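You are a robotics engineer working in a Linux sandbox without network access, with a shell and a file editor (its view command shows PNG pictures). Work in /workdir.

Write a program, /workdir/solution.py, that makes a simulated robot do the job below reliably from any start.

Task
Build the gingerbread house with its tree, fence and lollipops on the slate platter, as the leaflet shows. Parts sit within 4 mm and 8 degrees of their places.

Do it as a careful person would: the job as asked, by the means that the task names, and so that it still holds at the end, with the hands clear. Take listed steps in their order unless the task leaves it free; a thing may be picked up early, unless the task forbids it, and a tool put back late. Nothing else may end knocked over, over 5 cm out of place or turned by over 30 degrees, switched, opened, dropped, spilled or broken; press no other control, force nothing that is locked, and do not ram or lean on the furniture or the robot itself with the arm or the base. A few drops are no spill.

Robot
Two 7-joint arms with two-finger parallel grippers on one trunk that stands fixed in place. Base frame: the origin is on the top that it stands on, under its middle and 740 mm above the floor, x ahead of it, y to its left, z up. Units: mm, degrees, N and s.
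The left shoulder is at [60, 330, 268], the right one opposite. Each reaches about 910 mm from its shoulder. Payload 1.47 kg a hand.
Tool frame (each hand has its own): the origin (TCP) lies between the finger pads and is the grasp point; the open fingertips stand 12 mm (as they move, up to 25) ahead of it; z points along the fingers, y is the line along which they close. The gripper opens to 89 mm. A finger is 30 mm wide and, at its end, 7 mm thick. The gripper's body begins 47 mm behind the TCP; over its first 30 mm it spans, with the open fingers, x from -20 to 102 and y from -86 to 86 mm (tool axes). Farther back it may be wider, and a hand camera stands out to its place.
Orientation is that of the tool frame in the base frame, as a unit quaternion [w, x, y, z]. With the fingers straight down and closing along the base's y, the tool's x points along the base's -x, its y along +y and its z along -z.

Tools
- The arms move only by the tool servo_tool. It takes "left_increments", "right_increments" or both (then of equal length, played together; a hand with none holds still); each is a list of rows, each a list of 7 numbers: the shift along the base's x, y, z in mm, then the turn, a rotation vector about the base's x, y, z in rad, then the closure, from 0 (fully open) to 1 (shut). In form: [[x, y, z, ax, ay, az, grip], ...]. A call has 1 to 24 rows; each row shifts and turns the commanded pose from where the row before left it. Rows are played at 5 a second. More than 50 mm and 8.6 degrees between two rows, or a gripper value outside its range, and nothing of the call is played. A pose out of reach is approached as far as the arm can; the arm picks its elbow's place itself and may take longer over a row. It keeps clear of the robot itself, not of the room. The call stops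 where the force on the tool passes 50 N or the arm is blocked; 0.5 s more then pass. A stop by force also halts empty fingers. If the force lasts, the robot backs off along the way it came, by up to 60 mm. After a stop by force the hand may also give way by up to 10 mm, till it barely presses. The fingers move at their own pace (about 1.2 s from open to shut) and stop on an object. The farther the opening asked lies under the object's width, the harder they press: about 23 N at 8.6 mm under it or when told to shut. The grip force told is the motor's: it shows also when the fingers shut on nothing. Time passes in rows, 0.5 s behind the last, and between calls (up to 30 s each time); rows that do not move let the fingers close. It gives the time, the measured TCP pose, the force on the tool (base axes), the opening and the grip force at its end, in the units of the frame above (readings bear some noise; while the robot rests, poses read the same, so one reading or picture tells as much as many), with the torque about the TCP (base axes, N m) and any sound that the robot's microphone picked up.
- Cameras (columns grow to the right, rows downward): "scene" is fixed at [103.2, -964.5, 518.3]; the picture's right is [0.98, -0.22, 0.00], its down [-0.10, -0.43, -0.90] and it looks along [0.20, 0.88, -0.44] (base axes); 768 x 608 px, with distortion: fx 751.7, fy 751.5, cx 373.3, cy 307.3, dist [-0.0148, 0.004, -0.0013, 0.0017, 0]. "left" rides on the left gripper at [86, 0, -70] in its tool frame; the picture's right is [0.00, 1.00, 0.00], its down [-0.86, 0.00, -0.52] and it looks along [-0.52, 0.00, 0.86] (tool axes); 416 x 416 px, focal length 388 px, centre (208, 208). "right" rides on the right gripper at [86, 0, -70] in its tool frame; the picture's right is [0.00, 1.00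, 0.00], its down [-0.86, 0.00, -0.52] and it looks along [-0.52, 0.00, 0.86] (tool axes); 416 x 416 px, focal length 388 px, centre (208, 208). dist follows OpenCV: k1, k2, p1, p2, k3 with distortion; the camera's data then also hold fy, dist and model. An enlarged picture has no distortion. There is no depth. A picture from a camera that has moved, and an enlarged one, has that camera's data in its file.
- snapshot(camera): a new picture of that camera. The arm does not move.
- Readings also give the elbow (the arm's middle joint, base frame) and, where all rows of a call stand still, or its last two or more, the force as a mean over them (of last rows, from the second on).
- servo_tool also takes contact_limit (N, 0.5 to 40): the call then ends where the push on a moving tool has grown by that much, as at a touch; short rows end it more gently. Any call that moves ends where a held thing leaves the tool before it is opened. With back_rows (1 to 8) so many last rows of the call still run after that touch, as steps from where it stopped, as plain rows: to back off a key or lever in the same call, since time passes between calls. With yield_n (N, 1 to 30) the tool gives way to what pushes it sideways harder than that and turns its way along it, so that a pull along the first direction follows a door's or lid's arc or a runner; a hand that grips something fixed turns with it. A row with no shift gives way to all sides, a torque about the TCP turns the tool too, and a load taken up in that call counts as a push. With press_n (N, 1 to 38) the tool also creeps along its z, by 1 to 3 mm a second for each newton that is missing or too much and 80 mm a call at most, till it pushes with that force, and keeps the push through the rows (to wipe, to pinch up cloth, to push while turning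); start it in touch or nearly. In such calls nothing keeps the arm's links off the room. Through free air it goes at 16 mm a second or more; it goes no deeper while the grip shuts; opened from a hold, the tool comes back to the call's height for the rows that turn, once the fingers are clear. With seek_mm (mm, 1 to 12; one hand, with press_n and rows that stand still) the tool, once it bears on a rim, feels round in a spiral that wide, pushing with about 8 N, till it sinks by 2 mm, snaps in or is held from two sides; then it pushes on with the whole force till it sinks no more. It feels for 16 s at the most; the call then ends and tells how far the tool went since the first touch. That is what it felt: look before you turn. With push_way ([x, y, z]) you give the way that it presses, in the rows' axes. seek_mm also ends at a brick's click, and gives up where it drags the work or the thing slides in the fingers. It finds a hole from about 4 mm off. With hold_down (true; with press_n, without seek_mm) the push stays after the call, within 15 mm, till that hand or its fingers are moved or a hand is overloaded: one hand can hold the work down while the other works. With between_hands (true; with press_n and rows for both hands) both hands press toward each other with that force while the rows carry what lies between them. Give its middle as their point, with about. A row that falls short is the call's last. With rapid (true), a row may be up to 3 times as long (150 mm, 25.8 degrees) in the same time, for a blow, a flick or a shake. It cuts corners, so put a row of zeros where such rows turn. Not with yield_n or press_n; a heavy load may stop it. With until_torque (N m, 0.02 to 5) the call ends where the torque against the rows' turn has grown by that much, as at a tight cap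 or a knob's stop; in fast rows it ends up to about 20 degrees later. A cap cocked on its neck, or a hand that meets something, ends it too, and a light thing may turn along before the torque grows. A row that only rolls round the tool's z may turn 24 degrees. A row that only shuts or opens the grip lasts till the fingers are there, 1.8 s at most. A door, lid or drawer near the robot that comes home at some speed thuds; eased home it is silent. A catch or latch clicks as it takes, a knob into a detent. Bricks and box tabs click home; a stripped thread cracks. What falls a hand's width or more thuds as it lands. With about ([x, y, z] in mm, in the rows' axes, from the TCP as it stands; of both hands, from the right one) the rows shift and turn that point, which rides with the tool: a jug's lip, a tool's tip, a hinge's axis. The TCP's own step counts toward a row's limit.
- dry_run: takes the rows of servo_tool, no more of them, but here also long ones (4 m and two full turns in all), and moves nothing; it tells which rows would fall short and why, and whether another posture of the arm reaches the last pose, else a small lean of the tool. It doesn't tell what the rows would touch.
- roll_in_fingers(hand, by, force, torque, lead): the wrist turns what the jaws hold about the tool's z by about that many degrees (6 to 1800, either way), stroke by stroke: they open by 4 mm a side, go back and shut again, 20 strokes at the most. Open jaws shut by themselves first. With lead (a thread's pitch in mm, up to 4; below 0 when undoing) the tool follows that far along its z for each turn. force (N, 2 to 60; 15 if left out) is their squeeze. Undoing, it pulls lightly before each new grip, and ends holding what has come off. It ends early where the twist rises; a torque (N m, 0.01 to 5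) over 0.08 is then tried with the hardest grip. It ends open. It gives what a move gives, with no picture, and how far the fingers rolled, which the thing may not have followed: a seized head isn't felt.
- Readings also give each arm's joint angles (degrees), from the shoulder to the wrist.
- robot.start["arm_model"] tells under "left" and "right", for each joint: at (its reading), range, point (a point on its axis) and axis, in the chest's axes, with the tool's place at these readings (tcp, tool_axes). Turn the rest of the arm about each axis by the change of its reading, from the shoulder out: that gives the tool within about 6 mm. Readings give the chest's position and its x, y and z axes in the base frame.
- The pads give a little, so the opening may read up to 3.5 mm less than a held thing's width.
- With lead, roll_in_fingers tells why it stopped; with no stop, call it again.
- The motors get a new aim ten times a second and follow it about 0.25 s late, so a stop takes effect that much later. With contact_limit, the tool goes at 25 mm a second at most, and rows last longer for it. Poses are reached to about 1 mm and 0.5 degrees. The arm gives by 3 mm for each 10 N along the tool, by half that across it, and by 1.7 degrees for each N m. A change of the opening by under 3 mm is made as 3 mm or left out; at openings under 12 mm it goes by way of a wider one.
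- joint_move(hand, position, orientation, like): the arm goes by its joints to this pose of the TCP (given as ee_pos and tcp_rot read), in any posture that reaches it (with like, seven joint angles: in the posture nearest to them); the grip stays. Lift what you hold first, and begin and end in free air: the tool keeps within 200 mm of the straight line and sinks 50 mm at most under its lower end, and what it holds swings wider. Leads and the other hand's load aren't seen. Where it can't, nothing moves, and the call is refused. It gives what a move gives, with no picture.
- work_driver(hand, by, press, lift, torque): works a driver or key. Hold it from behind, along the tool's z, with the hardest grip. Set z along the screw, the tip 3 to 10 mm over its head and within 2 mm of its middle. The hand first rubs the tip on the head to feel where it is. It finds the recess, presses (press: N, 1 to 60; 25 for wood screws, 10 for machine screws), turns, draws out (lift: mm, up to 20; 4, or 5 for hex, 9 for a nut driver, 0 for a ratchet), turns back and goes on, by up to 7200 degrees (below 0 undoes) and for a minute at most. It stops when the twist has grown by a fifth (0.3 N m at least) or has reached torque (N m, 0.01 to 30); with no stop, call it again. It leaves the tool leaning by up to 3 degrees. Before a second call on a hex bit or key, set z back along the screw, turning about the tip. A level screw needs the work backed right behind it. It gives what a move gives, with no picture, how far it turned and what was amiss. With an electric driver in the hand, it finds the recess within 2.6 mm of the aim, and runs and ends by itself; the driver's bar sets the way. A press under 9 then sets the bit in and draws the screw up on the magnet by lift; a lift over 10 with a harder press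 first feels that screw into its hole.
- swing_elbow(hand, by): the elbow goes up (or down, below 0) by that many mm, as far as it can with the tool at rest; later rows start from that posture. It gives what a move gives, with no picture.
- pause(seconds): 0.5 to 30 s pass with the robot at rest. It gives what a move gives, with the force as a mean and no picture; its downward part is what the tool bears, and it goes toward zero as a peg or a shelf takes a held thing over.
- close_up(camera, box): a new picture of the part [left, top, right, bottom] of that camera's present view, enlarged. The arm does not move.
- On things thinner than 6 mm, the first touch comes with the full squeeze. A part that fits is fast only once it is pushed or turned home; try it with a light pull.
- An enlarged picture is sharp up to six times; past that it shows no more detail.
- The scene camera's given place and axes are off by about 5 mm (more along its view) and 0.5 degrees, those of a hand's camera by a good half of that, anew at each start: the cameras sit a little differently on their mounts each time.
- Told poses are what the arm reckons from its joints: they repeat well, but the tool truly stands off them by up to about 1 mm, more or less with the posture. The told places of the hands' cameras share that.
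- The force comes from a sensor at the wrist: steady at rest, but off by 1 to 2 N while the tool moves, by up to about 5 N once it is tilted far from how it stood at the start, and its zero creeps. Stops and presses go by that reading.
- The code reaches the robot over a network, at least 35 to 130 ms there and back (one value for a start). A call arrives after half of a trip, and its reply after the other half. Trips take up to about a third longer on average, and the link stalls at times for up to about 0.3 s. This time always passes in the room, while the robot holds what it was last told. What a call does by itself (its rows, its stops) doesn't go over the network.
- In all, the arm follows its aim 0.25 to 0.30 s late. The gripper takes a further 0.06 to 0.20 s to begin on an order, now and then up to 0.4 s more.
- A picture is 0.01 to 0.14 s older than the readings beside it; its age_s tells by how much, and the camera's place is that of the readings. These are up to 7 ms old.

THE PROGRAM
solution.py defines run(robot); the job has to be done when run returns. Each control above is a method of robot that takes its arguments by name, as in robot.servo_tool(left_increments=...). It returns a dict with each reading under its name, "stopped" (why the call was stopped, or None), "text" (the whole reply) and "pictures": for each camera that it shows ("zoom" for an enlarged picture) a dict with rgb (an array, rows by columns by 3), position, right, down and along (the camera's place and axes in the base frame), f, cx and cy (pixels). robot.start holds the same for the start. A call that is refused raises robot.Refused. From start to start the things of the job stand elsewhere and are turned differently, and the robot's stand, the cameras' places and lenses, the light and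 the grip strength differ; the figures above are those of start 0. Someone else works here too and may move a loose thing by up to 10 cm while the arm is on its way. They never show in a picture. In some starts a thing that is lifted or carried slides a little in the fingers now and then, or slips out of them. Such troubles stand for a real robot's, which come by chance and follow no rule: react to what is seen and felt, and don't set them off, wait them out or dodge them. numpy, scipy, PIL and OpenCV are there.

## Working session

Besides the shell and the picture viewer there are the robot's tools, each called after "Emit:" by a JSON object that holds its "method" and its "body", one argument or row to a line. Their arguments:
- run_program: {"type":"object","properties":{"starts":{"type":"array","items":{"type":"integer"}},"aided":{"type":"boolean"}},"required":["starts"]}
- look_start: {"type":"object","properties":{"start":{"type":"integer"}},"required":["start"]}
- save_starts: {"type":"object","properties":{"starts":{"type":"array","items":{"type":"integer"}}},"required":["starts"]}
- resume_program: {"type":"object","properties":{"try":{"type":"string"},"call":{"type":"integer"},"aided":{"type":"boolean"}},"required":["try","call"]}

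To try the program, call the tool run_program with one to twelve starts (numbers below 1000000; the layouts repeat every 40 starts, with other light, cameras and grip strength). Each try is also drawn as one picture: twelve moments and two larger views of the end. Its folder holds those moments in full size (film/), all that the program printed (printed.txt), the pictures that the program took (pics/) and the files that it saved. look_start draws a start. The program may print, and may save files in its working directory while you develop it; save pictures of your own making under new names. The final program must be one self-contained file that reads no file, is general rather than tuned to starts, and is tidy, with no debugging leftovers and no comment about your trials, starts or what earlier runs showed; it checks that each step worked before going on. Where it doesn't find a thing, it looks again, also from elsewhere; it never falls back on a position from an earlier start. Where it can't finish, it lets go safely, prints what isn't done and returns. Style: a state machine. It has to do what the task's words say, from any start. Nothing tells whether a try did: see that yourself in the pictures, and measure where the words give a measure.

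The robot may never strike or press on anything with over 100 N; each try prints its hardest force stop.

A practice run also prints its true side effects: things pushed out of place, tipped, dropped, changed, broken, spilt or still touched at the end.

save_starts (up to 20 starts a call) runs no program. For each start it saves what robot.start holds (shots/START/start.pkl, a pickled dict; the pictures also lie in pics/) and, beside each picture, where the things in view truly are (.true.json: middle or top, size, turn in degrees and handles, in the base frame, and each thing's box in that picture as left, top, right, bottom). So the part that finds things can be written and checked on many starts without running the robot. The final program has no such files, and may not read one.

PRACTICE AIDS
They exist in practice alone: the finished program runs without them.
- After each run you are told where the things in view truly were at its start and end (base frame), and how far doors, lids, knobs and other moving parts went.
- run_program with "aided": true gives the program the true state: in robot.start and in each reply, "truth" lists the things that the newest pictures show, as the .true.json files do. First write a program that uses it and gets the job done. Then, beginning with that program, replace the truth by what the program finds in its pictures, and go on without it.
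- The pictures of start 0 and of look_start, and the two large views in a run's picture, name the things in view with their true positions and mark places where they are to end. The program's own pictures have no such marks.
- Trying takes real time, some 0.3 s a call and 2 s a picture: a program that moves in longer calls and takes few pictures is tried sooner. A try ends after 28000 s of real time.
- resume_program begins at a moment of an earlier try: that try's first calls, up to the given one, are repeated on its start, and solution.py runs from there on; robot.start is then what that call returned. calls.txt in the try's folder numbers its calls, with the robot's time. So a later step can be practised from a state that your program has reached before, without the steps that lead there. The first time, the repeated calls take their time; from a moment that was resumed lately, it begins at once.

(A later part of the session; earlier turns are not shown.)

```bash
cd /workdir/dev; cat src/08_find.py; cat src/09_plan.py
```

```text
# ----------------------------------------------------------------------------- finding things

TABLE = ((-20, -720), (680, 420))
FLAT = turn(X, 90)
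LEAFLET_LEAN = 36.0


class Pattern:
    """A thing in one stance, with what rides on it, to be sought at any spot and heading.

    members: (kind, pose) pairs, the thing first; mark: a point of it that shows the colour;
    width: how coarsely its outline is probed; circle: after how many degrees it repeats.
    """

    def __init__(self, members, colour, mark, width=3.0, circle=360, doubt=RESTING):
        self.members, self.colour, self.width, self.doubt = members, colour, width, doubt
        self.mark = np.array(mark, float)
        probes = {}
        for kind, pose in members:
            for shade, edges in MODELS[kind].edges.items():
                points, normals = outline(edges, pose, 1e5 * (pose[:3, 1] if shade == "biscuit" else Z))
                depth = 2.2 if shade == "white" else width
                pairs = np.stack([points - depth * normals, points + width * normals], axis=1)
                probes[shade] = [*probes.get(shade, []), *(pairs - self.mark * (X + Y))]
        self.probes = {shade: np.array(pairs)[np.linspace(0, len(pairs) - 1, 60).astype(int)]
                       for shade, pairs in probes.items() if shade != "icing"}
        radius = max(np.linalg.norm(pairs[..., :2], axis=-1).max() for pairs in self.probes.values())
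        self.headings = np.linspace(0, circle, int(np.radians(circle) * radius / (1.6 * width)), endpoint=False)

    def pose(self, spot, degrees):
        return shift(*spot) @ turn(Z, degrees) @ shift(*-self.mark[:2]) @ self.members[0][1]

    def settle(self, views, pose, known):
        """The match and the members, fitted from a first guess at the thing's pose."""
        things = [Thing(self.members[0][0], pose)]
        things += [Thing(kind, pose @ place, things[0]) for kind, place in self.members[1:]]
        views = [view for view in views if view.frames(view.project(pose[:3, 3]), -120)]
        play = ARM_PLAY if all(view.arm.calibrated for view in views) else MOUNT_PLAY
        match = Fit(views, {things[0]: self.doubt}, known + things, 1.7 * self.width, play).match[things[0]]
        if len(things) > 1:
            fit = Fit(views, dict.fromkeys(things[1:], Doubt((1, 1, 0.2), 0.3)), known + things, 2.0, play)
            match = (match + np.mean(list(fit.match.values()))) / 2
        return match, things


def shades_at(view, points):
    """The shades that a view shows at points, and which of the points it frames."""
    pixels = view.project(points)
    column, row = np.moveaxis(np.clip(pixels + 0.5, 0, PICTURE_SIZE - 1).astype(int), -1, 0)
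    return view.shades[:, row, column], view.frames(pixels)


def marked_spots(views, pattern, region, known):
    """The spots of a grid that show the pattern's colour where no known thing accounts for it."""
    grid = np.mgrid[tuple(slice(low, high, pattern.width) for low, high in zip(*region))].reshape(2, -1).T
    points = np.column_stack([grid, np.full(len(grid), pattern.mark[2])])
    votes, chances = np.zeros((2, len(grid)))
    for view in views:
        shade, framed = shades_at(view, points)
        shown = framed & (boundary(pattern.colour, shade, view.table) > 0.3)
        marks, eye = np.flatnonzero(shown), view.pose[:3, 3]
        alike = [thing for thing in known if pattern.colour in thing.model.edges or thing.kind == "leaflet"]
        taken = strikes(np.tile(eye, (len(marks), 1)), unit(points[marks] - eye), np.full(len(marks), 2e3), alike)
        votes[marks[~taken]] += 1
        chances += framed
    return grid[(votes > 0) & (votes >= chances / 3)]


def guesses(views, pattern, region, known, count):
    """The likeliest distinct (score, pose) guesses for a pattern."""
    spots = marked_spots(views, pattern, region, known)
    spot, turning = np.divmod(np.arange(len(spots) * len(pattern.headings)), len(pattern.headings))
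    turns = spin(Z, np.radians(pattern.headings))
    for stride, kept in ((12, 20000), (5, 2500), (1, 2500)):
        scores = np.zeros(len(spot))
        for colour, pairs in pattern.probes.items():
            turned = np.einsum("hij,pkj->hpki", turns, pairs[::stride]).astype(np.float32)
            total, framed = np.zeros((2, len(spot)))
            for view in views:
                rows = np.flatnonzero(view.frames(view.project(np.insert(spots, 2, 0, axis=1)), -60)[spot])
                for part in np.array_split(rows, len(rows) // 20000 + 1):
                    shade, seen = shades_at(view, turned[turning[part]] + np.insert(spots[spot[part]], 2, 0, axis=1)[:, None, None])
                    inner, outer, seen = shade[..., 0], shade[..., 1], seen.all(-1)
                    total[part] += (seen * (boundary(colour, inner, outer) + boundary(colour, inner, view.table))).mean(1)
                    framed[part] += seen.mean(1)
            scores += total / (2 * framed + 0.5) / len(pattern.probes)
        best = np.argsort(-scores)[:kept]
        spot, turning, scores = spot[best], turning[best], scores[best]
    found = []
    while len(spot) and len(found) < count:
        found.append((scores[0], pattern.pose(spots[spot[0]], pattern.headings[turning[0]])))
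        apart = np.linalg.norm(spots[spot] - spots[spot[0]], axis=1) > 4 * pattern.width
        apart |= np.cos(np.radians(pattern.headings[turning] - pattern.headings[turning[0]])) < 0.95
        spot, turning, scores = spot[apart], turning[apart], scores[apart]
    return found


def find(views, patterns, known, region=TABLE, tries=4):
    """The things of the pattern that fits the views best, or None."""
    options = [(score, pattern, pose) for pattern in patterns
               for score, pose in guesses(views, pattern, region, known, tries)]
    options.sort(key=lambda option: -option[0])
    fitted = [pattern.settle(views, pose, known) for _, pattern, pose in options[:tries]]
    return max([(GOOD_MATCH, None), *fitted], key=lambda result: result[0])[1]


def platter_pattern():
    return Pattern([("platter", np.eye(4))], "slate", (0, -35, SLATE_TOP), 8.0)


def leaflet_pattern():
    return Pattern([("leaflet", turn(Y, LEAFLET_LEAN))], "paper", (7, 0, 10), 8.0)


def rack_pattern(kind, riders):
    return Pattern([(kind, np.eye(4)), *riders], "wood", (0, 0, RACK_FLOOR), 4.0)


def lying(kind):
    """The pose of a part that lies on the table."""
    if kind == "candy stick":
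        return shift(z=6) @ turn(Y, 90)
    if kind == "lollipop":
        return shift(z=BALL_RADIUS) @ turn(Y, 80)
    return shift(z=Biscuit.HALF_THICKNESS) @ FLAT


def lying_pattern(kind, support=0.0):
    """A part as it lies on a level support of this height."""
    members = [(kind, shift(z=support) @ lying(kind))]
    if kind == "roof":
        return Pattern(members, "gumdrop", (0, 0, support + 14), circle=180)
    if kind == "candy stick":
        return Pattern(members, "candy", (8, 0, support + 10), 2.5)
    if kind == "lollipop":
        return Pattern(members, "candy", (0, 0, support + BALL_RADIUS), 2.5, doubt=Doubt((8, 8, 0.5), (4, 4, 10)))
    return Pattern(members, "biscuit", (15, -12, support + 6))



# ----------------------------------------------------------------------------- finding fallen parts


class Stains:
    """Where the views show a part's colour that no known thing accounts for."""

    CELL = 4

    def __init__(self, views, kind, known):
        self.views, self.maps = views, []
        self.colour = "biscuit" if "biscuit" in MODELS[kind].edges else "candy"
        alike = [thing for thing in known if thing.kind in KIT or thing.kind == "leaflet"]
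        cells = PICTURE_SIZE // self.CELL
        pixels = (np.mgrid[:cells, :cells].T.reshape(-1, 2) + 0.5) * self.CELL - 0.5
        for view in views:
            rays = apply(view.pose, 800 * np.insert((pixels - view.centre) / view.f, 2, 1, axis=1))
            taken = hidden(view.pose[:3, 3], rays, alike + view.fingers, view.robot).reshape(cells, cells)
            taken = cv2.dilate(taken.astype(np.uint8), np.ones((3, 3)))
            taken = cv2.resize(taken, (PICTURE_SIZE, PICTURE_SIZE), interpolation=cv2.INTER_NEAREST)
            stained = boundary(self.colour, view.shades, view.table)
            stained = cv2.morphologyEx(stained.astype(np.float32), cv2.MORPH_CLOSE, np.ones((3, 3)))
            self.maps.append(cv2.GaussianBlur(np.where(taken, 0.3 * stained - 0.3, 2 * stained - 1), (0, 0), 1.0))

    def votes(self, points):
        """For each point, the mean over the views that frame it: from 1, stained, to -1, surely not."""
        total, count = np.zeros((2, *points.shape[:-1]), np.float32)
        for view, stains in zip(self.views, self.maps):
            pixels = view.project(points)
            column, row = np.moveaxis(np.clip(pixels + 0.5, 0, PICTURE_SIZE - 1).astype(int), -1, 0)
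            framed = view.frames(pixels)
            total += framed * stains[row, column]
            count += framed
        return total / (count + 0.3)

    def seeds(self, region, height):
        """The points of a region, up to a height, where the part may be."""
        grid = np.mgrid[(*(slice(low, high, 5.0) for low, high in zip(*region)), slice(4, height, 5.0))]
        points = grid.reshape(3, -1).T
        return points[self.votes(points) > 0.3]


def breed_poses(stains, model, seeds, count):
    """Distinct poses, evolved from random ones at the seeds, in which a model best fills the stains."""
    random = np.random.default_rng(0)
    body = model.filling(stains.colour, 48)
    middle = body.mean(0)

    def merit(turns, centres):
        points = (body - middle) @ turns.transpose(0, 2, 1) + centres[:, None]
        return stains.votes(points).mean(1) + 0.1 * np.minimum(points[..., 2].min(1), 0)

    size = 16000
    tilts = Rotation.from_rotvec(random.normal(size=(size, 3)) * random.choice([0.1, 0.4, 1.5], (size, 1)))
    turns = spin(Z, random.uniform(0, 2 * np.pi, size)) @ tilts.as_matrix() @ spin(X, random.choice([-1, 1], size) * np.pi / 2)
    centres = random.choice(seeds, size) - dot(turns, random.choice(body - middle, size)[:, None]) / 2
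    merits = merit(turns, centres)
    for scale, kept in zip(np.geomspace(1, 0.12, 18), np.geomspace(400, 60, 18).astype(int)):
        best = np.argsort(-merits)[:kept]
        steps = scale * random.normal(size=(2, 10, kept, 3)) * np.minimum(np.arange(10), 1)[:, None, None]
        turns = Rotation.from_rotvec(0.2 * steps[0].reshape(-1, 3)).as_matrix() @ np.tile(turns[best], (10, 1, 1))
        centres = (centres[best] + 5 * steps[1]).reshape(-1, 3)
        merits = merit(turns, centres)
        winners = merits.reshape(10, kept).argmax(0) * kept + np.arange(kept)
        turns, centres, merits = turns[winners], centres[winners], merits[winners]
    poses = []
    for i in np.argsort(-merits):
        pose = frame(turns[i], centres[i] - turns[i] @ middle)
        cloud = apply(pose, body)
        if len(poses) < count and all(model.distance(apply(inverse(other), cloud)).max() > 4 for other in poses):
            poses.append(pose)
    return poses


def lay_flat(views, part, known):
    """Where a part seems to lie on the bare table, fits it as lying exactly so."""
    if "biscuit" not in part.model.edges:
        part.pose = z_along(part.pose[:3, 2], part.pose[:3, 3])
    elif part.pose[2, 1] < 0 and part.kind != "roof":
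        part.pose = part.pose @ turn(Z, 180)
    flat = lying(part.kind)
    flat = shift(*part.pose[:2, 3]) @ turn(Z, bearing(part.pose[:3, 2]) - bearing(flat[:3, 2])) @ flat
    distance, angle = gap(flat, part.pose)
    if distance < 3.5 and angle < 4.5:
        part.pose = flat
        Fit(views, {part: RESTING}, known, 3.0)


def find_fallen(views, kind, known, region):
    """A part in whatever pose it came to rest in within a region, or None."""
    stains = Stains(views, kind, known)
    seeds = stains.seeds(region, 130)
    if not len(seeds):
        return None
    best, most = None, GOOD_MATCH
    for pose in breed_poses(stains, MODELS[kind], seeds, 8):
        part = Thing(kind, pose)
        if kind == "lollipop":
            ways = unit(np.random.default_rng(0).normal(size=(3000, 3)))
            aim_stem(views, part, ways[pose[2, 3] + STEM_LENGTH * ways[:, 2] > -4], known)
        for reach in (6.0, 3.0):
            fit = Fit(views, {part: Doubt(4, 6, centre=part.middle)}, known, reach)
        if fit.match[part] > most and fit.seen[part] > 60:
            best, most = part, fit.match[part]
    if best is not None:
        lay_flat(views, best, known)
    return best
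# ----------------------------------------------------------------------------- grasps

APPROACH = 70.0
STANDOFF = 15.0
FLIPS = [np.eye(4), turn(Z, 180)]


class Grasp:
    """A pose of the shut tool in a part's frame, and the part's width between the fingers."""

    def __init__(self, tool, width, cost=0.0, clearance=12.0):
        self.tool, self.width, self.cost = tool, width, cost
        self.opening = min(width + clearance, FULL_OPENING)


def pinch(tips, width):
    """The tool pose whose fingertips' middle has the given pose."""
    return tips @ shift(z=-tip_reach(width))


def grasps(thing):
    """The usual ways to take a part so that it can be put in its place."""
    if thing.kind == "roof":
        return [Grasp(pinch(turn(Y, a) @ shift(y=4.5 + abs(lean) / 3.9) @ turn(X, 90) @ turn(Y, lean), 16), 16,
                      0.1 * (a % 90 > 0) + abs(lean) / 8, 16)
                for a in range(0, 360, 30) for lean in (0, -12, 12, -22, 22)]
    if thing.kind == "candy stick":
        return [Grasp(pinch(turn(Y, 90) @ shift(z=3.0 - abs(lean) / 8) @ turn(Y, lean) @ turn(X, roll) @ flip, 12), 12,
                      abs(lean) / 12 + abs(roll) / 8)
                for lean in (0, -20, 20) for roll in (0, -10, 10) for flip in FLIPS]
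    if thing.kind == "lollipop":
        found = []
        sides = likenesses(thing.kind)[::3] if thing.pose[2, 2] > 0.5 else [np.eye(4)]
        for side, lean, flip in itertools.product(sides, (0, 22, 30, 38, 46), FLIPS):
            tips = side @ turn(Y, 100 + lean) @ shift(lean / 4.6, 0, 6.0 - lean / 30)
            found.append(Grasp(pinch(tips @ flip, 19), 2 * BALL_RADIUS, (lean / 46) ** 2, 15))
        return found
    return face_grasps(thing, [0], [0], (22, 17, 14))


def face_grasps(thing, leans=range(-45, 46, 15), offsets=range(-42, 43, 14), depths=(22, 16)):
    """Grasps by a biscuit's faces, from above it or leaning in its plane, beside its middle by the offsets."""
    body, found = thing.model.filling("biscuit", 1500), []
    area = np.prod((thing.model.high - thing.model.low)[::2]) / len(body)
    for lean, offset, depth in itertools.product(leans, offsets, depths):
        way = shift(z=thing.model.high[2] / 2) @ turn(Y, 180 + lean) @ shift(offset)
        across, _, along = apply(inverse(way), body).T
        along = along[np.abs(across) < 15]
        if len(along) and (along < along.min() + depth).sum() * area > 140:
            cost = (22 - depth) / 12 + abs(lean) / 30 + abs(offset) / 25
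            found += [Grasp(pinch(way @ shift(z=along.min() + depth) @ flip, 6), 6, cost) for flip in FLIPS]
    return found


def edge_grasps(thing):
    """Grasps by opposite edges of a biscuit, from the face that is up."""
    corners = np.insert(thing.model.solids[0].outline, 1, 0, axis=1)
    rim = np.vstack([[a, *along_line(a, b, 1.0)] for a, b in zip(corners, np.roll(corners, -1, axis=0))])
    middle, found = thing.model.filling("biscuit", 500).mean(0) * Z, []
    for angle, offset in itertools.product(range(0, 360, 18), range(-60, 61, 6)):
        way = shift(*middle) @ turn(Y, angle) @ turn(X, np.copysign(90, thing.pose[2, 1])) @ shift(offset)
        across, along, _ = apply(inverse(way), rim).T
        between, beside = np.abs(across) < 14.5, np.abs(across) < 17.5
        if between.sum() < 20:
            continue
        low, high = along[between].min(), along[between].max()
        touches = [across[between & (np.abs(along - end) < 0.4)] for end in (low, high)]
        first, last = max(map(min, touches)), min(map(max, touches))
        steepness = max(low - along[beside].min(), along[beside].max() - high)
        if 20 < high - low < 78 and last - first > -3 and steepness < 1.4:
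            lever = max(first + offset, -last - offset, 0)
            for depth in (6.0, 2.2, 1.0):
                tips = way @ shift(0, (low + high) / 2, depth)
                cost = lever / 15 + ramp(last - first, 12, 0) + ramp(depth, 3, 1)
                found.append(Grasp(pinch(tips, high - low), high - low, cost, 10))
    return found


def loose_grasps(thing):
    """The ways to take a part that is only to be handed over or laid down elsewhere."""
    found = []
    if "biscuit" in thing.model.edges:
        return edge_grasps(thing) + face_grasps(thing, range(0, 360, 30), depths=[16])
    if thing.kind == "lollipop":
        leans = [(0, 0), (0, 9), (15, 3.3), (15, 9), (30, 6.5), (30, 9.5), (42, 9.5)]
        for azimuth, (lean, offset), side, roll in itertools.product(range(0, 360, 15), leans, (-1, 1), (0, -12, 12)):
            tips = shift(*thing.pose[:3, 3]) @ turn(Z, azimuth) @ turn(Y, 180 + side * lean) @ turn(X, roll) \
                @ shift(-side * offset, 0, 6.0 - lean / 30 - abs(roll) / 7)
            cost = abs(dot(tips[:3, 1], thing.pose[:3, 2])) + offset / 10 + abs(roll) / 8
            found.append(Grasp(inverse(thing.pose) @ pinch(tips, 19), 2 * BALL_RADIUS, cost, 10))
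        return found
    if thing.kind == "candy stick":
        for end, lean, roll, flip in itertools.product((-56, 56), (0, -25, 25), (0, -22, 22, -34, 34), FLIPS):
            tips = turn(Y, 90) @ shift(x=end * 47 / 56) @ turn(X, roll) @ turn(Y, lean) @ shift(end * 9 / 56, 0, 3.0) @ flip
            found.append(Grasp(pinch(tips, 12), 12, 2 + abs(lean) / 20 + abs(roll) / 20, 8))
    return grasps(thing) + found


def likenesses(kind):
    """The turns that leave a part as it is."""
    if kind == "roof":
        return [np.eye(4), turn(Y, 180)]
    if kind == "candy stick":
        return [np.eye(4), turn(X, 180)]
    return [turn(Z, a) for a in range(0, 360, 20 if kind == "lollipop" else 180)]


def misfit(thing, goal):
    """By how many mm and degrees a part is off a goal."""
    distance = np.linalg.norm(thing.middle - Thing(thing.kind, goal).middle)
    if thing.kind == "lollipop":
        return distance, angle_between(thing.pose[:3, 2], goal[:3, 2])
    if thing.kind == "candy stick":
        return distance, min(angle_between(thing.pose[:3, 2], s * goal[:3, 2]) for s in (-1, 1))
    return distance, min(gap(thing.pose, goal @ likeness)[1] for likeness in likenesses(thing.kind))


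def in_place(part, goal):
    distance, angle = misfit(part, goal)
    return distance < 3.3 and angle < 7


# ----------------------------------------------------------------------------- plans

MEETING_SPOTS = list(itertools.product((250, 330, 410), (-240, -120, 0, 120), (140, 190)))


class Landing:
    """A pose on a base (or on the table) to which a part is let down from a height."""

    def __init__(self, kind, pose, height, base=None, cost=0.0):
        self.ghost, self.height, self.cost = Thing(kind, pose, base), height, cost

    @property
    def way(self):
        return -self.ghost.pose[:3, 1] if self.ghost.kind == "roof" and self.ghost.base else -Z

    def above(self, height):
        return moved(self.ghost.pose, -height * self.way)


class Transfer:
    """One arm's plan to take a part and let it down at a landing, or to hold it up for the next Transfer."""

    def __init__(self, cost, arm, part, grasp, landing, pick_posture, place_posture, then=None):
        self.cost, self.arm, self.part, self.grasp, self.landing = cost, arm, part, grasp, landing
        self.pick_posture, self.place_posture, self.then = pick_posture, place_posture, then


def lean_cost(tool):
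    lean = angle_between(tool[:3, 2], -Z)
    return (lean / 50) ** 2 if lean < 70 else np.inf


def plan_pick(rig, arm, part, grasp, things):
    """The cost of taking a part and the posture to begin at, or None."""
    if rig.holder and rig.holder.held is part:
        return (0.0, None) if arm.held is part else None
    tool = part.pose @ grasp.tool
    return plan_reach(arm, [tool @ shift(z=-APPROACH), tool], grasp.opening, things, rig.other_volume(arm, True))


def plan_place(rig, arm, grasp, landing, things):
    """The cost of letting a part down and the posture to begin at, or None."""
    tools = [landing.above(height) @ grasp.tool for height in (landing.height + STANDOFF, 0)]
    return plan_reach(arm, tools, grasp.width + 8, things, rig.other_volume(arm, True))


def plan_transfer(rig, part, options, landings, things):
    """The cheapest Transfer of a part, with one of the grasps, to one of the landings; or None."""
    rest = [t for t in things if t is not part]
    best, limit = None, np.inf
    for grasp, arm in itertools.product(sorted(options, key=lambda g: g.cost), rig.arms.values()):
        costs = [grasp.cost + landing.cost + lean_cost(landing.ghost.pose @ grasp.tool) for landing in landings]
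        pick = min(costs, default=np.inf) < limit and plan_pick(rig, arm, part, grasp, things)
        for landing, cost in zip(landings, costs):
            place = pick and cost + pick[0] < limit and plan_place(rig, arm, grasp, landing, rest)
            if place and cost + pick[0] + place[0] < limit:
                best = Transfer(cost + pick[0] + place[0], arm, part, grasp, landing, pick[1], place[1])
                limit = best.cost - 0.05
    return best


def plan_relay(rig, part, options, spots, landings, things):
    """The cheapest Transfer of a part to a spot on the table from which it can go to a landing; or None."""
    rest, stops = [t for t in things if t is not part], []
    for spot, degrees in itertools.product(spots, range(0, 360, 60)):
        pose = shift(*spot) @ turn(Z, degrees) @ lying(part.kind)
        ghost = Thing(part.kind, pose)
        onward = plan_transfer(rig, ghost, grasps(ghost), landings, rest + [ghost])
        if onward:
            stops.append(Landing(part.kind, pose, 12, cost=onward.cost))
    return plan_transfer(rig, part, options, sorted(stops, key=lambda stop: stop.cost)[:12], things)


def plan_rest(rig, arm, spots, things):
    """The cheapest Transfer that puts what a hand holds on the table, just as it hangs; or None."""
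    hanging = POINTING_DOWN @ arm.grip
    part, hand = place_spheres(hanging, arm.held.model.spheres()), place_spheres(POINTING_DOWN, hand_spheres(arm.opening))
    low = min((part[:, 2] - part[:, 3]).min(), (hand[:, 2] - hand[:, 3]).min() - 1)
    stops = [Landing(arm.held.kind, shift(*spot, -low) @ turn(Z, degrees) @ hanging, 12)
             for spot, degrees in itertools.product(spots, range(0, 360, 60))]
    return plan_transfer(rig, arm.held, [present_grasp(arm)], stops, things)


def present_grasp(arm):
    return Grasp(inverse(arm.grip), arm.opening + 0.4)


def hands_gap(given, taken):
    """The least gap between two hands at a part while one comes and the other goes, and while either is away."""
    giver, taker = (np.array([place_spheres(grasp.tool @ shift(z=-back), hand_spheres(grasp.opening))
                              for back in (0, 15, 35, APPROACH)]) for grasp in (given, taken))
    gaps = np.array([sphere_gap(taker, giver[0]), sphere_gap(giver, taker[0])])
    return gaps.min(), gaps[:, -1].min()


def plan_meeting(rig, giver, part, given, taken, things):
    """The cheapest (cost, part's pose, giver's posture, taker's posture) for a hand-over in the air, or None."""
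    taker, best = rig.other(giver), (np.inf,)
    upright = inverse(z_along(-given.tool[:3, 2] - taken.tool[:3, 2], (given.tool + taken.tool)[:3, 3] / 2))
    outward = bearing(giver.shoulder - taker.shoulder) - bearing(-(upright @ given.tool)[:3, 2])
    for spot, degrees in itertools.product(MEETING_SPOTS, (0, -35, 35)):
        pose = shift(*spot) @ turn(Z, outward + degrees) @ upright
        below = np.insert(apply(pose, part.model.spheres()[::4, :3])[:, :2], 2, 20, axis=1)
        cost = spot[2] / 100 + 2 * ramp(min(thing.distance(below).min() for thing in things), 60, 0)
        if cost > best[0] or room_gap(place_spheres(pose, part.model.spheres()), things).min() < 30:
            continue
        give, take = ([pose @ grasp.tool @ shift(z=-APPROACH), pose @ grasp.tool] for grasp in (given, taken))
        offer = plan_reach(giver, give[::-1], given.opening, things, rig.other_volume(giver, True))
        fetch = offer and cost + offer[0] < best[0] \
            and plan_reach(taker, take, taken.opening, things, giver.volume(posture=offer[1]))
        if fetch and cost + offer[0] + fetch[0] < best[0]:
            best = cost + offer[0] + fetch[0], pose, offer[1], fetch[1]
    return best if len(best) > 1 else None


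def plan_handover(rig, part, options, landings, things):
    """The cheapest Transfer of a biscuit, with one of the grasps, to the other hand and so to a landing; or None."""
    rest, pairs = [t for t in things if t is not part], []
    for giver in rig.arms.values():
        taker = rig.other(giver)
        picks = [(grasp, plan_pick(rig, giver, part, grasp, things)) for grasp in options]
        picks = sorted([(grasp.cost + pick[0], grasp, pick[1]) for grasp, pick in picks if pick], key=lambda p: p[0])
        for taken in (grasps(part) if part.kind == "roof" else face_grasps(part, depths=[20])) if picks else []:
            fitting = []
            for cost, given, posture in picks[:40]:
                near, apart = hands_gap(given, taken)
                if near > 8 and apart > 46:
                    fitting.append((cost + 2 * ramp(near, 25, 8), given, posture))
            places = [(plan_place(rig, taker, taken, landing, rest), landing) for landing in landings if fitting]
            for (place, landing), (cost, given, posture) in itertools.product(places, fitting):
                if place:
                    onward = Transfer(taken.cost + place[0], taker, part, taken, landing, None, place[1])
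                    pairs.append(Transfer(cost + onward.cost, giver, part, given, None, posture, None, onward))
    for plan in sorted(pairs, key=lambda pair: pair.cost)[:25]:
        meeting = plan_meeting(rig, plan.arm, part, plan.grasp, plan.then.grasp, rest)
        if meeting:
            _, pose, plan.place_posture, plan.then.pick_posture = meeting
            plan.landing = Landing(part.kind, pose, 0)
            return plan
    return None
```

```bash
cd /workdir/dev; cat src/10_stock.py; cat x/dev.py
```

```text
# ----------------------------------------------------------------------------- keeping track

OVERVIEW = {"left": [(200, 110), (440, 90)], "right": [(200, -190), (440, -200), (440, -500), (210, -520)]}
NUDGED = Doubt((1.5, 1.5, 0.2), (0.1, 0.1, 0.5))


def spread_out(points, spacing):
    """The points, in their order, that lie no nearer than the spacing to an earlier kept one."""
    kept = []
    for point in points:
        if all(np.linalg.norm(point - other) > spacing for other in kept):
            kept.append(point)
    return kept


def bare_spots(views):
    """The spots of a grid round which the views show nothing but the table."""
    spots = np.mgrid[150:560:20, -580:200:20].reshape(2, -1).T
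    points = np.insert(spots, 2, 0, axis=1)[:, None] + [r * heading(a) for r in (15, 35, 55) for a in range(0, 360, 30)]
    bare = np.zeros(points.shape[:2], bool)
    for view in views:
        (light, *tints), framed = shades_at(view, points)
        plain = np.abs(np.moveaxis(tints, 0, -1) - view.table[1:]).max(-1) < 0.14
        bare |= framed & plain & (light > view.table[0] - 0.7)
    return spots[bare.mean(1) > 0.95]


class Table:
    """What is known to be on the table, and the looking that tells it."""

    def __init__(self, rig):
        self.rig = rig
        self.things = [Thing("trunk", np.eye(4))]
        self.things += [Thing("arm foot", shift(*arm.shoulder[:2])) for arm in rig.arms.values()]
        # Till the leaflet has been seen, the arms keep out of the far side's lower part.
        self.unseen = [Thing("leaflet", shift(420, y) @ turn(Y, LEAFLET_LEAN)) for y in (-100, -400)]
        self.bare_spots = []

    def of(self, kind):
        return [thing for thing in self.things if thing.kind == kind]

    @property
    def platter(self):
        return self.of("platter")[0]

    def parts(self):
        """The known parts of the kit that no hand holds."""
        return [thing for thing in self.obstacles() if thing.kind in KIT]

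    def obstacles(self):
        held = [arm.held for arm in self.rig.arms.values()]
        return [thing for thing in self.things if thing not in held] + self.unseen

    def missing(self):
        return KIT - collections.Counter(thing.kind for thing in self.things)

    def picture(self, arm, target=None, radius=None):
        """A view from where the arm stands; with a target, enlarged to a radius round it."""
        self.rig.rest()
        if radius is None:
            reply = self.rig.robot.snapshot(camera=arm.side)
        else:
            p = apply(inverse(arm.tool @ CAMERA_MOUNT), target)
            half = int(np.clip(FOCAL_LENGTH * radius / max(p[2], 1), 35, PICTURE_SIZE / 2))
            column, row = np.clip(PICTURE_SIZE / 2 + FOCAL_LENGTH * p[:2] / max(p[2], 1), half, PICTURE_SIZE - half)
            box = [int(column) - half, int(row) - half, int(column) + half, int(row) + half]
            reply = self.rig.robot.close_up(camera=arm.side, box=box)
        return View(next(iter(reply["pictures"].values())), arm, self.rig.arms.values())

    def visit(self, arms, points, options, sweep=(0, 0, 0)):
        """Takes one of the arms to the best viewpoint among (cost, tool pose) options. Tells which, or None.

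        Room is left for the other arm to move by sweep.
        """
        things = self.obstacles()
        for _ in range(2):
            plans = {}
            for arm in arms:
                other, others = self.rig.other(arm), self.rig.other_volume(arm)
                others = np.vstack([others, others + (*sweep, 0)]) if any(sweep) else others
                plans[arm] = plan_view(arm, points, options, things, others, other.volume(hand_spheres(other.opening)))
            arm = min(arms, key=lambda a: plans[a][0])
            if plans[arm][1] is None:
                break
            try:
                self.rig.travel(arm, plans[arm][1], things)
                return arm
            except NoWay:
                continue
        return None

    def look(self, target, distance, azimuth, elevation, arms=None):
        """A list of one view of a target, from about the given direction; empty where there is no way."""
        arms = arms or [arm for arm in self.rig.arms.values() if arm.held is None]
        options = [(abs(a) / 50 + abs(e) / 30, aiming(target, distance, azimuth + a, min(elevation + e, 90)))
                   for a in range(-80, 81, 20) for e in (-12, 0, 12, 24)]
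        arm = self.visit(arms, target[None] + 30 * Z, options)
        return [self.picture(arm)] if arm else []

    def look_round(self, spot, distance):
        """Views of a spot from above and from three sides."""
        views = self.look(spot, distance + 60, 0, 90)
        for azimuth in (-75, 75, 0):
            views += self.look(spot, distance, azimuth, 50)
        return views

    def overview(self, attempt):
        """Views of the whole table from above; each further attempt takes them from elsewhere."""
        views, offset = [], 50 * min(attempt, 1) * heading(140 * attempt)[:2]
        for side, spots in OVERVIEW.items():
            arm = self.rig.arms[side]
            self.rig.park(self.rig.other(arm), self.obstacles())
            for x, y in np.add(spots, offset):
                options = [(abs(a) / 20 + lean / 10, aiming((x, y, 0), 490, a, 90 - lean))
                           for a in (0, -20, 20) for lean in ((0, 5) if x < 300 else (5, 10))]
                if self.visit([arm], np.array([[x, y, 200.0]]), options):
                    views.append(self.picture(arm))
            self.rig.park(arm, self.obstacles())
        self.bare_spots = bare_spots(views)
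        return views

    def seek(self, views, patterns, region=TABLE):
        """Adds the things of the best fitting pattern to the known ones, and tells them."""
        found = find(views, patterns, self.things, region) or []
        self.things += found
        return found

    def calibrate(self, views):
        """Learns how the cameras sit on their mounts, from views of the platter from both sides."""
        centre = self.platter.middle
        for arm in self.rig.arms.values():
            views += self.look(centre, 290, -70, 65, [arm]) + self.look(centre, 290, 70, 65, [arm])
            self.rig.park(arm, self.obstacles())
        Fit(views, {self.platter: RESTING}, self.things, 8.0, calibrate=True)

    def seek_rack(self, views, kind):
        """Finds a rack with its biscuits, and makes sure of them from two more sides. Tells whether it did."""
        pattern = rack_pattern(kind, list(zip(PACKING[kind], CHANNELS)))
        found = self.seek(views, [pattern])
        if found:
            centre = found[0].pose[:3, 3] + 30 * Z
            views += self.look(centre, 330, -35, 55) + self.look(centre, 330, 35, 55)
            self.things = [thing for thing in self.things if thing not in found]
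            if not self.seek(views, [pattern], (centre[:2] - 25, centre[:2] + 25)):
                self.things += found
        return bool(found)

    def seek_lying(self, views):
        """Seeks the missing parts where they may lie level: on the table, the candy stick also on its rest."""
        for kind in list(self.missing().elements()):
            supports = (6, 0) if kind == "candy stick" else (0,)
            found = self.seek(views, [lying_pattern(kind, support) for support in supports])
            if found and kind == "candy stick" and found[0].pose[2, 3] > 9 and not self.of("stick rest"):
                pose = found[0].pose
                self.things.append(Thing("stick rest", shift(*pose[:2, 3]) @ turn(Z, bearing(pose[:3, 2]))))

    def free_spots(self):
        """A few spots near the platter where the table is bare, with much room round them."""
        centres = np.insert(self.bare_spots, 2, 30, axis=1)
        room = np.min([thing.distance(centres) for thing in self.obstacles()], axis=0)
        merit = np.minimum(room, 110) - 0.1 * np.linalg.norm(centres - self.platter.middle, axis=1)
        return spread_out([self.bare_spots[i] for i in np.argsort(-merit) if room[i] > 55], 70)[:5]

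    def refit(self, views, part, others={}):
        """Fits a part that is thought to be at rest where it was. Tells the Fit; a poor one changes nothing."""
        before = {thing: thing.pose for thing in (*others, part)}
        doubt, guesses = Doubt(1.5, 3), [part.pose]
        if part.kind == "lollipop" and part.base is self.platter:
            hole = part.pose @ shift(z=MOUND_HEIGHT / 2 - STEM_LENGTH)
            doubt = Doubt(0.4, 8, centre=hole[:3, 3])
            guesses += [hole @ turn(heading(a), 9) @ inverse(hole) @ part.pose for a in (0, 120, 240)]
        fit = best_fit(views, {**others, part: doubt}, self.things, part, guesses)
        if fit.match[part] < GOOD_MATCH or fit.seen[part] < 40:
            for thing, pose in before.items():
                thing.pose = pose
        return fit

    def refit_base(self, views, base):
        """Checks the platter or a rack against the views, and finds it anew if it has been moved."""
        before = base.pose
        fit = Fit(views, {base: NUDGED}, self.things)
        if fit.match[base] < GOOD_MATCH or base is not self.platter:
            base.pose = before
        if fit.seen[base] > 150 and fit.match[base] < 0.35:
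            rest = [thing for thing in self.things if base not in (thing, thing.base)]
            riders = [(thing.kind, thing.offset) for thing in self.things if thing.base is base]
            found = find(views, [platter_pattern() if base is self.platter else rack_pattern(base.kind, riders)], rest)
            base.pose = found[0].pose if found else before

    def take_stock(self, spot, distance=350):
        """Looks round a spot, checks the known things there and seeks the missing parts there."""
        views = self.look_round(np.append(spot[:2], 30), distance)
        for base in [self.platter, *(rack for kind in PACKING for rack in self.of(kind))]:
            self.refit_base(views, base)
        for part in sorted(self.parts(), key=lambda part: -part.middle[2]):
            fit = self.refit(views, part)
            if fit.seen[part] > 60 and fit.match[part] < 0.35 and not covered(part, self.things):
                self.things.remove(part)
        for kind in list(self.missing().elements()):
            self.things += filter(None, [find_fallen(views, kind, self.things, (spot[:2] - 160, spot[:2] + 160))])

    def hunt(self, attempt):
        """Seeks the missing parts all over the table, with a closer look wherever their colour shows."""
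        views = self.overview(attempt)
        self.seek_lying(views)
        for kind in self.missing():
            seeds = Stains(views, kind, self.things).seeds(TABLE, 20)
            nearest = np.argsort(np.linalg.norm(seeds - self.platter.middle, axis=1))
            for spot in spread_out(seeds[nearest], 120)[:5]:
                if kind in self.missing():
                    self.take_stock(spot)
import pickle, time, sys
class Rec:
    def __init__(s,robot): s._r=robot; s.start=robot.start; s.Refused=robot.Refused; s.calls=[]; s.last=None; s.time=0
    def __getattr__(s,n):
        f=getattr(s._r,n)
        def g(**a):
            try: r=f(**a)
            except s.Refused as e: s.calls.append((n,a,str(e))); note('REFUSED',n,str(e)[:150]); raise
            s.calls.append((n,a,{k:v for k,v in r.items() if k not in('pictures','truth')})); s.last=r; s.time=r.get('time',s.time)
            if r.get('stopped') and 'contact_limit' not in a: note('STOPPED',n,r['stopped'][:150])
            return r
        return g
LOG=[]; FITS=[]; NOTES=[]; B=None
def note(*a): NOTES.append('%4d %4.0f '%(len(B.rig.robot.calls),B.rig.robot.time)+' '.join(str(x) for x in a))
_print=print
def print(*a,**k): note('PRINT',*a); _print(*a,**k)
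np.set_printoptions(precision=1,suppress=True,linewidth=200)
_picture=Table.picture
def picture(s,arm,*a,**k):
    v=_picture(s,arm,*a,**k); r=s.rig.robot.last; A=s.rig.arms
    v.i=len(LOG)
    LOG.append(dict(name=B.state+' '+(B.step.name if B.step else ''),side=arm.side,picture=next(iter(r['pictures'].values())),truth=r.get('truth'),call=len(s.rig.robot.calls),
        tools={k:a.tool for k,a in A.items()},joints={k:a.joints for k,a in A.items()},openings={k:a.opening for k,a in A.items()},corr={k:a.correction for k,a in A.items()},
        things=[(t.kind,t.pose.copy(),t.step and t.step.name) for t in s.things],held={k:(None if a.held is None else s.things.index(a.held),a.grip) for k,a in A.items()}))
    return v
Table.picture=picture
_fit=Fit.__init__
def fit_init(s,views,doubts,things,*a,**k):
    before=[t.pose for t in doubts]; _fit(s,views,doubts,things,*a,**k)
    fn=sys._getframe(1).f_code.co_name
    if fn in('settle','best_fit','find_fallen'): s.before=before; return
    logfit(s,before)
def logfit(s,before,tag=''):
    views,doubts=s.views,s.doubts
    FITS.append(dict(state=B.state,views=[v.i for v in views],poses=[v.pose for v in views],things=[(t.kind,t.pose.copy()) for t in s.things],n=len(doubts),before=before,match=list(s.match.values())))
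    out=[]
    for t,b in zip(doubts,before):
        ax=doubts[t].axes
        out.append('%s m%.2f/%d %s %s'%(t.kind[:7],s.match[t],s.seen[t],(t.middle-Thing(t.kind,b).middle)@ax,np.degrees(rotation_vector(b,t.pose))@ax) if t.kind!='platter' else 'P m%.2f/%d %s'%(s.match[t],s.seen[t],(t.pose-b)[:2,3]))
    note('   fit#%d'%(len(FITS)-1),[v.i for v in views][-4:],' | '.join(out),tag)
Fit.__init__=fit_init
_bf=best_fit
def best_fit(views,doubts,things,part,guesses):
    before=[t.pose for t in doubts]; f=_bf(views,doubts,things,part,guesses)
    if B.state not in('search','inspect','survey') or f.seen[part]>40 and (f.match[part]<0.5 or B.state=='inspect'): logfit(f,before,'misfit %.1f %.1f'%misfit(part,B.goal(part.step)) if part.step else '')
    return f
_as=aim_stem
def aim_stem(views,l,ways,things,*a):
    b=l.pose[:3,2].copy(); r=_as(views,l,ways,things,*a)
    if len(ways)<700: note('   stem margin %.1f turned %.1f'%(r,angle_between(b,l.pose[:3,2])))
    return r
_ff=find_fallen
def find_fallen(views,kind,known,region):
    t0=time.process_time(); p=_ff(views,kind,known,region)
    FITS.append(dict(state='fallen',kind=kind,region=region,views=[v.i for v in views],poses=[v.pose for v in views],things=[(t.kind,t.pose.copy()) for t in ([p] if p else [])+known],n=int(p is not None)))
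    note('   fallen#%d'%(len(FITS)-1),kind,p and (p.middle,p.pose[:3,1],p.pose[:3,2]),'cpu %.0f'%(time.process_time()-t0)); return p
def wrap(name):
    f=getattr(Builder,name)
    def g(s):
        s.state=name; t0=time.process_time(); plan=s.plan
        if name in('approach',): note('==',s.step.name,s.plan.arm.side,'cost %.1f'%s.plan.cost,'width %.0f'%s.plan.grasp.width,'HANDOVER' if s.plan.then else '' if s.plan.landing.ghost.base else 'RELAY')
        try: return f(s)
        finally:
            x=''
            if s.plan and name in('pick','hand_over','insert'): a=s.plan.arm; x='open %.1f squeeze %.1f'%(a.opening,a.squeeze)
            if plan and name in('insert','check'): x+=' misfit %.1f %.1f'%misfit(plan.part,plan.landing.ghost.pose)
            if plan and name=='check' and plan.part.kind=='lollipop': x+=' TRUE tilt %s'%[t['tilt'] for t in LOG[-1]['truth'] or [] if 'lolli' in t['name']]
            dt=time.process_time()-t0
            if x or dt>8: note(name,x,'cpu %.0f'%dt)
    g.__name__=name
    setattr(Builder,name,g)
for n in [n for n,f in vars(Builder).items() if callable(f) and f.__code__.co_argcount==1 and n not in('run','measure','undone','review','plan_step')]: wrap(n)
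def run(robot):
    global B
    robot=Rec(robot); B=Builder(robot); B.state=''
    try: B.run()
    finally:
        open('notes.txt','w').write('\n'.join(NOTES)+'\n')
        pickle.dump(dict(start=robot.start,log=LOG,fits=FITS,calls=robot.calls),open('log.pkl','wb'))
```

```bash
cd /workdir/dev; cat src/11_machine.py
```

```text
# ----------------------------------------------------------------------------- the state machine

BITE = 1.9          # the fingers are asked for this much less than a part's width: a gentle grip
RIM_OFFSET = 2.7    # how far off its hole's axis a lollipop's ball is when the stem leans a little on the rim
MAX_SETBACKS = 10   # in one step


class Builder:
    """Each state is a method that returns the next state, or None at the end. A Trouble leads to recover."""

    def __init__(self, robot):
        self.rig = Rig(robot)
        self.table = Table(self.rig)
        self.step = self.plan = self.suspect = None
        self.watching = False
        self.setbacks = collections.Counter()

    def run(self):
        state = self.survey
        while state is not None:
            try:
                state = state()
            except Trouble as trouble:
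                print(f"{self.step.name if self.step else 'looking'}: {trouble}")
                self.setbacks[self.step] += 1
                state = self.recover if self.setbacks[self.step] < MAX_SETBACKS + 4 else self.finish

    # ------------------------------------------------------------------------- states

    def survey(self):
        """Finds the platter, the racks and the loose parts."""
        table = self.table
        views = table.overview(self.setbacks[None])
        if not table.of("platter") and not table.seek(views, [platter_pattern()]):
            raise Trouble("the platter is not in sight")
        if table.unseen and table.seek(views, [leaflet_pattern()]):
            table.unseen = []
        if not all(arm.calibrated for arm in self.rig.arms.values()):
            table.calibrate(views)
        for kind in PACKING:
            if not table.of(kind) and not table.seek_rack(views, kind):
                raise Trouble(f"the {kind} is not in sight")
        table.seek_lying(views)
        if table.missing():
            table.hunt(1)
        return self.choose

    def choose(self):
        """Plans the first step that isn't done."""
        holder = self.rig.holder
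        if not self.undone():
            return self.inspect
        self.step, self.plan = self.step if holder else self.undone()[0], None
        if self.setbacks[self.step] < MAX_SETBACKS:
            self.plan = self.plan_step()
        elif not holder:
            return self.finish
        if self.plan is None and holder:
            self.plan = plan_rest(self.rig, holder, self.table.free_spots(), self.table.obstacles())
        if self.plan is None:
            raise Trouble("no part is in sight and in reach")
        return self.carry if holder else self.approach

    def approach(self):
        """Brings the hand over the part and makes sure of where that is."""
        rig, table, arm, part = self.rig, self.table, self.plan.arm, self.plan.part
        rig.park(rig.other(arm), table.obstacles())
        rig.jaws(arm, self.plan.grasp.opening)
        rig.travel(arm, self.plan.pick_posture, table.obstacles())
        seen = Thing(part.kind, part.pose)
        doubt = Doubt((3, 3, 0.4), (1, 1, 3))
        if Fit([table.picture(arm)], {seen: doubt}, [t for t in table.things if t is not part]).match[seen] < 0.4:
            raise Trouble("the part is not where it was")
        part.pose = seen.pose
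        return self.pick

    def pick(self):
        self.close_on(self.plan)
        self.plan.arm.hold(self.plan.part)
        return self.carry

    def carry(self):
        rig, arm, things = self.rig, self.plan.arm, self.table.obstacles()
        self.lift(arm)
        rig.park(rig.other(arm), things)
        rig.travel(arm, self.plan.place_posture, things)
        self.watching = False
        if self.plan.then:
            return self.hand_over
        return self.align if self.plan.landing.ghost.base else self.set_down

    def hand_over(self):
        """The other hand takes the part, by a grasp with which it can be placed."""
        rig, table, part, giver, then = self.rig, self.table, self.plan.part, self.plan.arm, self.plan.then
        rig.jaws(then.arm, then.grasp.opening)
        rig.travel(then.arm, then.pick_posture, table.obstacles())
        if not fit_held([table.picture(giver), table.picture(then.arm)], giver, {}, table.things):
            raise Trouble("the part is not seen as expected")
        giver.hold(part)
        if hands_gap(present_grasp(giver), then.grasp)[0] < 4:
            raise Trouble("the part has turned, so that the hands would meet")
        self.close_on(then)
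        giver.held = None
        then.arm.hold(part)
        self.plan = then
        self.let_go(giver)
        return self.carry

    def set_down(self):
        """Lays the part on the table, to take it anew."""
        arm, landing = self.plan.arm, self.plan.landing
        self.rig.move(arm, [landing.above(landing.height + 8) @ inverse(arm.grip)], 8)
        self.rig.glide(arm, [landing.above(-1) @ inverse(arm.grip)], 1.5, contact_limit=4)
        self.let_go(arm)
        self.setbacks[self.step] += 1
        return self.choose

    def align(self):
        """Brings the part right over its place."""
        arm, part, landing = self.plan.arm, self.plan.part, self.plan.landing
        for attempt in range(5):
            self.measure(trust=2 * min(attempt, 1))
            distance, angle = gap(part.pose, landing.above(landing.height))
            if distance < 1.5 and angle < 1.5:
                return self.insert
            self.rig.move(arm, [landing.above(landing.height) @ inverse(arm.grip)], 6)
        raise Trouble("the part does not line up with its place")

    def insert(self):
        arm, part, landing = self.plan.arm, self.plan.part, self.plan.landing
        tools = [landing.above(height) @ inverse(arm.grip) for height in (landing.height - 3, -3)]
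        self.rig.glide(arm, tools, 1.3, contact_limit=4)
        self.measure(trust=6)
        distance, angle = misfit(part, landing.ghost.pose)
        if distance > 3 or angle > 6:
            raise Trouble("the part did not go home")
        return self.prop if part.kind == "lollipop" else self.release

    def prop(self):
        """Rests a lollipop's stem against the rim of its hole: let go upright, it would topple and skid askew."""
        arm, part, ghost = self.plan.arm, self.plan.part, self.plan.landing.ghost
        side = unit(np.cross(Z, arm.tool[:3, 1]))
        side *= -1 if dot(side, part.pose[:3, 2]) > 0 else 1
        raised = moved(arm.tool, 2 * Z)
        aside = moved(raised, (ghost.pose - part.pose)[:3, 3] * (X + Y) + RIM_OFFSET * side)
        self.rig.move(arm, [raised, aside], 1.0)
        self.rig.glide(arm, [moved(aside, -4 * Z)], 1.0, contact_limit=2)
        part.pose = ghost.pose
        arm.hold(part)
        return self.release

    def release(self):
        self.plan.part.ride(self.table.platter)
        self.let_go(self.plan.arm)
        return self.check

    def check(self):
        """Makes sure that the part sits in its place; from more sides, where it seems not to."""
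        table, arm, part = self.table, self.plan.arm, self.plan.part
        views = [table.picture(arm), table.picture(self.rig.other(arm), part.middle, 95)]
        for azimuth in (-60, 60, None):
            fit = table.refit(views, part, {table.platter: NUDGED})
            if fit.match[part] > GOOD_MATCH and in_place(part, self.goal(self.step)):
                part.step, self.plan = self.step, None
                for each in self.rig.arms.values():
                    each.shunned = []
                return self.choose
            if azimuth is not None:
                views += table.look(part.middle, 260, azimuth, 45)
        raise Trouble("the part does not sit right")

    def recover(self):
        """Gets the hands clear after a trouble."""
        rig, table, holder = self.rig, self.table, self.rig.holder
        if self.plan:
            self.suspect = self.plan.part.middle
            self.plan.arm.shunned.append(self.plan.arm.joints)
        self.plan = None
        lost = holder.held if holder and holder.squeeze < SLACK_GRIP else None
        if lost:
            holder.held = None
        for arm in rig.arms.values():
            if arm.held is None and self.room(arm) < TRAVEL_MARGIN - 5:
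                self.let_go(arm)
        if lost:
            table.things.remove(lost)
            rig.glide(holder, [moved(holder.tool, max(170 - holder.tool[2, 3], 0) * Z)], 12)
        elif holder:
            self.lift(holder)
        if self.step is None:
            return self.survey if self.setbacks[None] < MAX_SETBACKS else self.finish
        return self.search

    def search(self):
        """Looks again round the spot of the trouble, then all over the table for what is missing."""
        table = self.table
        for arm in self.rig.arms.values():
            if arm.held is None:
                self.rig.park(arm, table.obstacles())
        if self.suspect is not None:
            table.take_stock(self.suspect)
        if table.missing() and not self.rig.holder:
            table.hunt(self.setbacks[self.step] - 1)
        self.review()
        return self.choose

    def inspect(self):
        """Looks over the finished work."""
        self.suspect = self.table.platter.middle
        self.table.take_stock(self.suspect, 300)
        self.review()
        if self.undone():
            self.step = self.undone()[0]
            raise Trouble("the part is no longer in its place")
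        return self.finish

    def finish(self):
        """Puts down what is still held, takes the hands away and reports."""
        for arm in self.rig.arms.values():
            try:
                if arm.held is not None:
                    self.rig.glide(arm, [moved(arm.tool, -arm.tool[2, 3] * Z)], 4, contact_limit=3)
                    self.let_go(arm)
                self.rig.park(arm, self.table.obstacles())
            except Trouble as trouble:
                print(f"leaving: {trouble}")
        print(f"Not done: {', '.join(step.name for step in self.undone())}." if self.undone() else "The house is built.")
        return None

    # ------------------------------------------------------------------------- what the states share

    def goal(self, step):
        return self.table.platter.pose @ step.pose

    def undone(self):
        return [step for step in STEPS if all(thing.step is not step for thing in self.table.things)]

    def review(self):
        """Notes which parts are in their places, by where they were last seen."""
        for part in self.table.parts():
            part.step = next((s for s in STEPS if s.kind == part.kind and in_place(part, self.goal(s))), None)
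            if part.step:
                part.ride(self.table.platter)

    def plan_step(self):
        """A Transfer for the step: straight to the place, else by the other hand or by a spot on the table."""
        rig, table, step, things = self.rig, self.table, self.step, self.table.obstacles()
        landings = [Landing(step.kind, self.goal(step) @ likeness, step.height, table.platter)
                    for likeness in likenesses(step.kind)]
        if rig.holder:
            parts, usual, loose = [rig.holder.held], *[lambda _: [present_grasp(rig.holder)]] * 2
        else:
            parts = [part for part in table.of(step.kind) if part.step is None and not covered(part, things)]
            parts = [part for part in parts if misfit(part, self.goal(step))[0] < 25] or parts
            usual, loose = grasps, loose_grasps
        planners = [lambda part: plan_transfer(rig, part, usual(part), landings, things)]
        if "biscuit" in MODELS[step.kind].edges:
            if step.kind != "roof" and not rig.holder:
                planners.append(lambda part: plan_transfer(rig, part, face_grasps(part), landings, things))
            planners.append(lambda part: plan_handover(rig, part, loose(part), landings, things))
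        if step.kind in ("roof", "candy stick", "lollipop"):
            planners.append(lambda part: plan_relay(rig, part, usual(part) + loose(part), table.free_spots(), landings, things))
        for planner in planners:
            plans = list(filter(None, map(planner, parts)))
            if plans:
                return min(plans, key=lambda plan: plan.cost)
        return None

    def room(self, arm, height=0):
        """The gap between the things and a hand with its load, were it raised by a height."""
        things = [thing for thing in self.table.things if thing is not arm.held]
        return room_gap(place_spheres(moved(arm.tool, height * Z), arm.load()), things).min()

    def lift(self, arm):
        """Raises a held part till it is clear of everything."""
        height = next((h for h in range(0, 130, 10) if self.room(arm, h) >= TRAVEL_MARGIN), 30)
        if height:
            self.rig.move(arm, [moved(arm.tool, height * Z)], 12)

    def close_on(self, plan):
        """Moves the open fingers round the part and shuts them gently."""
        rig, arm, tool = self.rig, plan.arm, plan.part.pose @ plan.grasp.tool
        rig.move(arm, [tool @ shift(z=15 - APPROACH)])
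        rig.glide(arm, [tool], 4, contact_limit=5)
        if gap(arm.tool, tool)[0] > 3:
            raise Trouble("the fingers did not get to the part")
        for bite in (BITE, BITE + 3):
            rig.jaws(arm, plan.grasp.width - bite)
            if arm.squeeze > 1.5 * SLACK_GRIP:
                return
        raise Trouble("the fingers closed on nothing")

    def let_go(self, arm):
        """Opens the fingers a little and draws them straight back."""
        arm.held = None
        self.rig.jaws(arm, max(arm.opening + 8, 14))
        self.rig.move(arm, [arm.tool @ shift(z=-APPROACH)], 12)

    def watch(self, avoid):
        """Takes the free hand's camera to where it sees the part and its place, not from the avoided eyes' side."""
        table, arm, part, landing = self.table, self.plan.arm, self.plan.part, self.plan.landing
        target = (part.middle + landing.ghost.middle) / 2
        traced = part.model.spheres()[:, :3]
        beads = apply(table.platter.pose, table.platter.model.spheres()[::2, :3]) + 4 * Z
        points = np.vstack([apply(part.pose, traced), apply(landing.above(4), traced[::2]),
                            beads[np.linalg.norm(beads - target, axis=1) < 100]])
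        options = []
        for azimuth, elevation, distance in itertools.product(range(-180, 180, 20), (20, 30, 45, 60), (240, 320)):
            cost = 2 * (1 - abs(dot(heading(azimuth), arm.tool[:3, 1]))) + abs(elevation - 30) / 40 + distance / 400
            cost += sum(5 * ramp(angle_between(heading(azimuth), (target - eye) * (X + Y)), 60, 20) for eye in avoid)
            options.append((cost, aiming(target, distance, azimuth, elevation)))
        sweep = landing.ghost.middle - part.middle
        self.watching = table.visit([self.rig.other(arm)], points, options, sweep) is not None

    def measure(self, trust=0.0):
        """Learns from both hands' cameras how the part sits in the fingers and where its place is."""
        table, arm, part = self.table, self.plan.arm, self.plan.part
        target = (part.middle + self.plan.landing.ghost.middle) / 2
        views, believed, platter = [table.picture(arm)], part.pose, table.platter.pose
        for _ in range(3):
            if not self.watching or len(views) > 1:
                self.watch([view.pose[:3, 3] for view in views[1:]])
            if self.watching:
                views.append(table.picture(self.rig.other(arm), target, 70 if part.kind == "lollipop" else 95))
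            if fit_held(views, arm, {table.platter: NUDGED}, table.things, trust):
                return arm.hold(part)
            part.pose, table.platter.pose = believed, platter
        raise Trouble("the part or the platter is not seen as expected")


def run(robot):
    Builder(robot).run()
```

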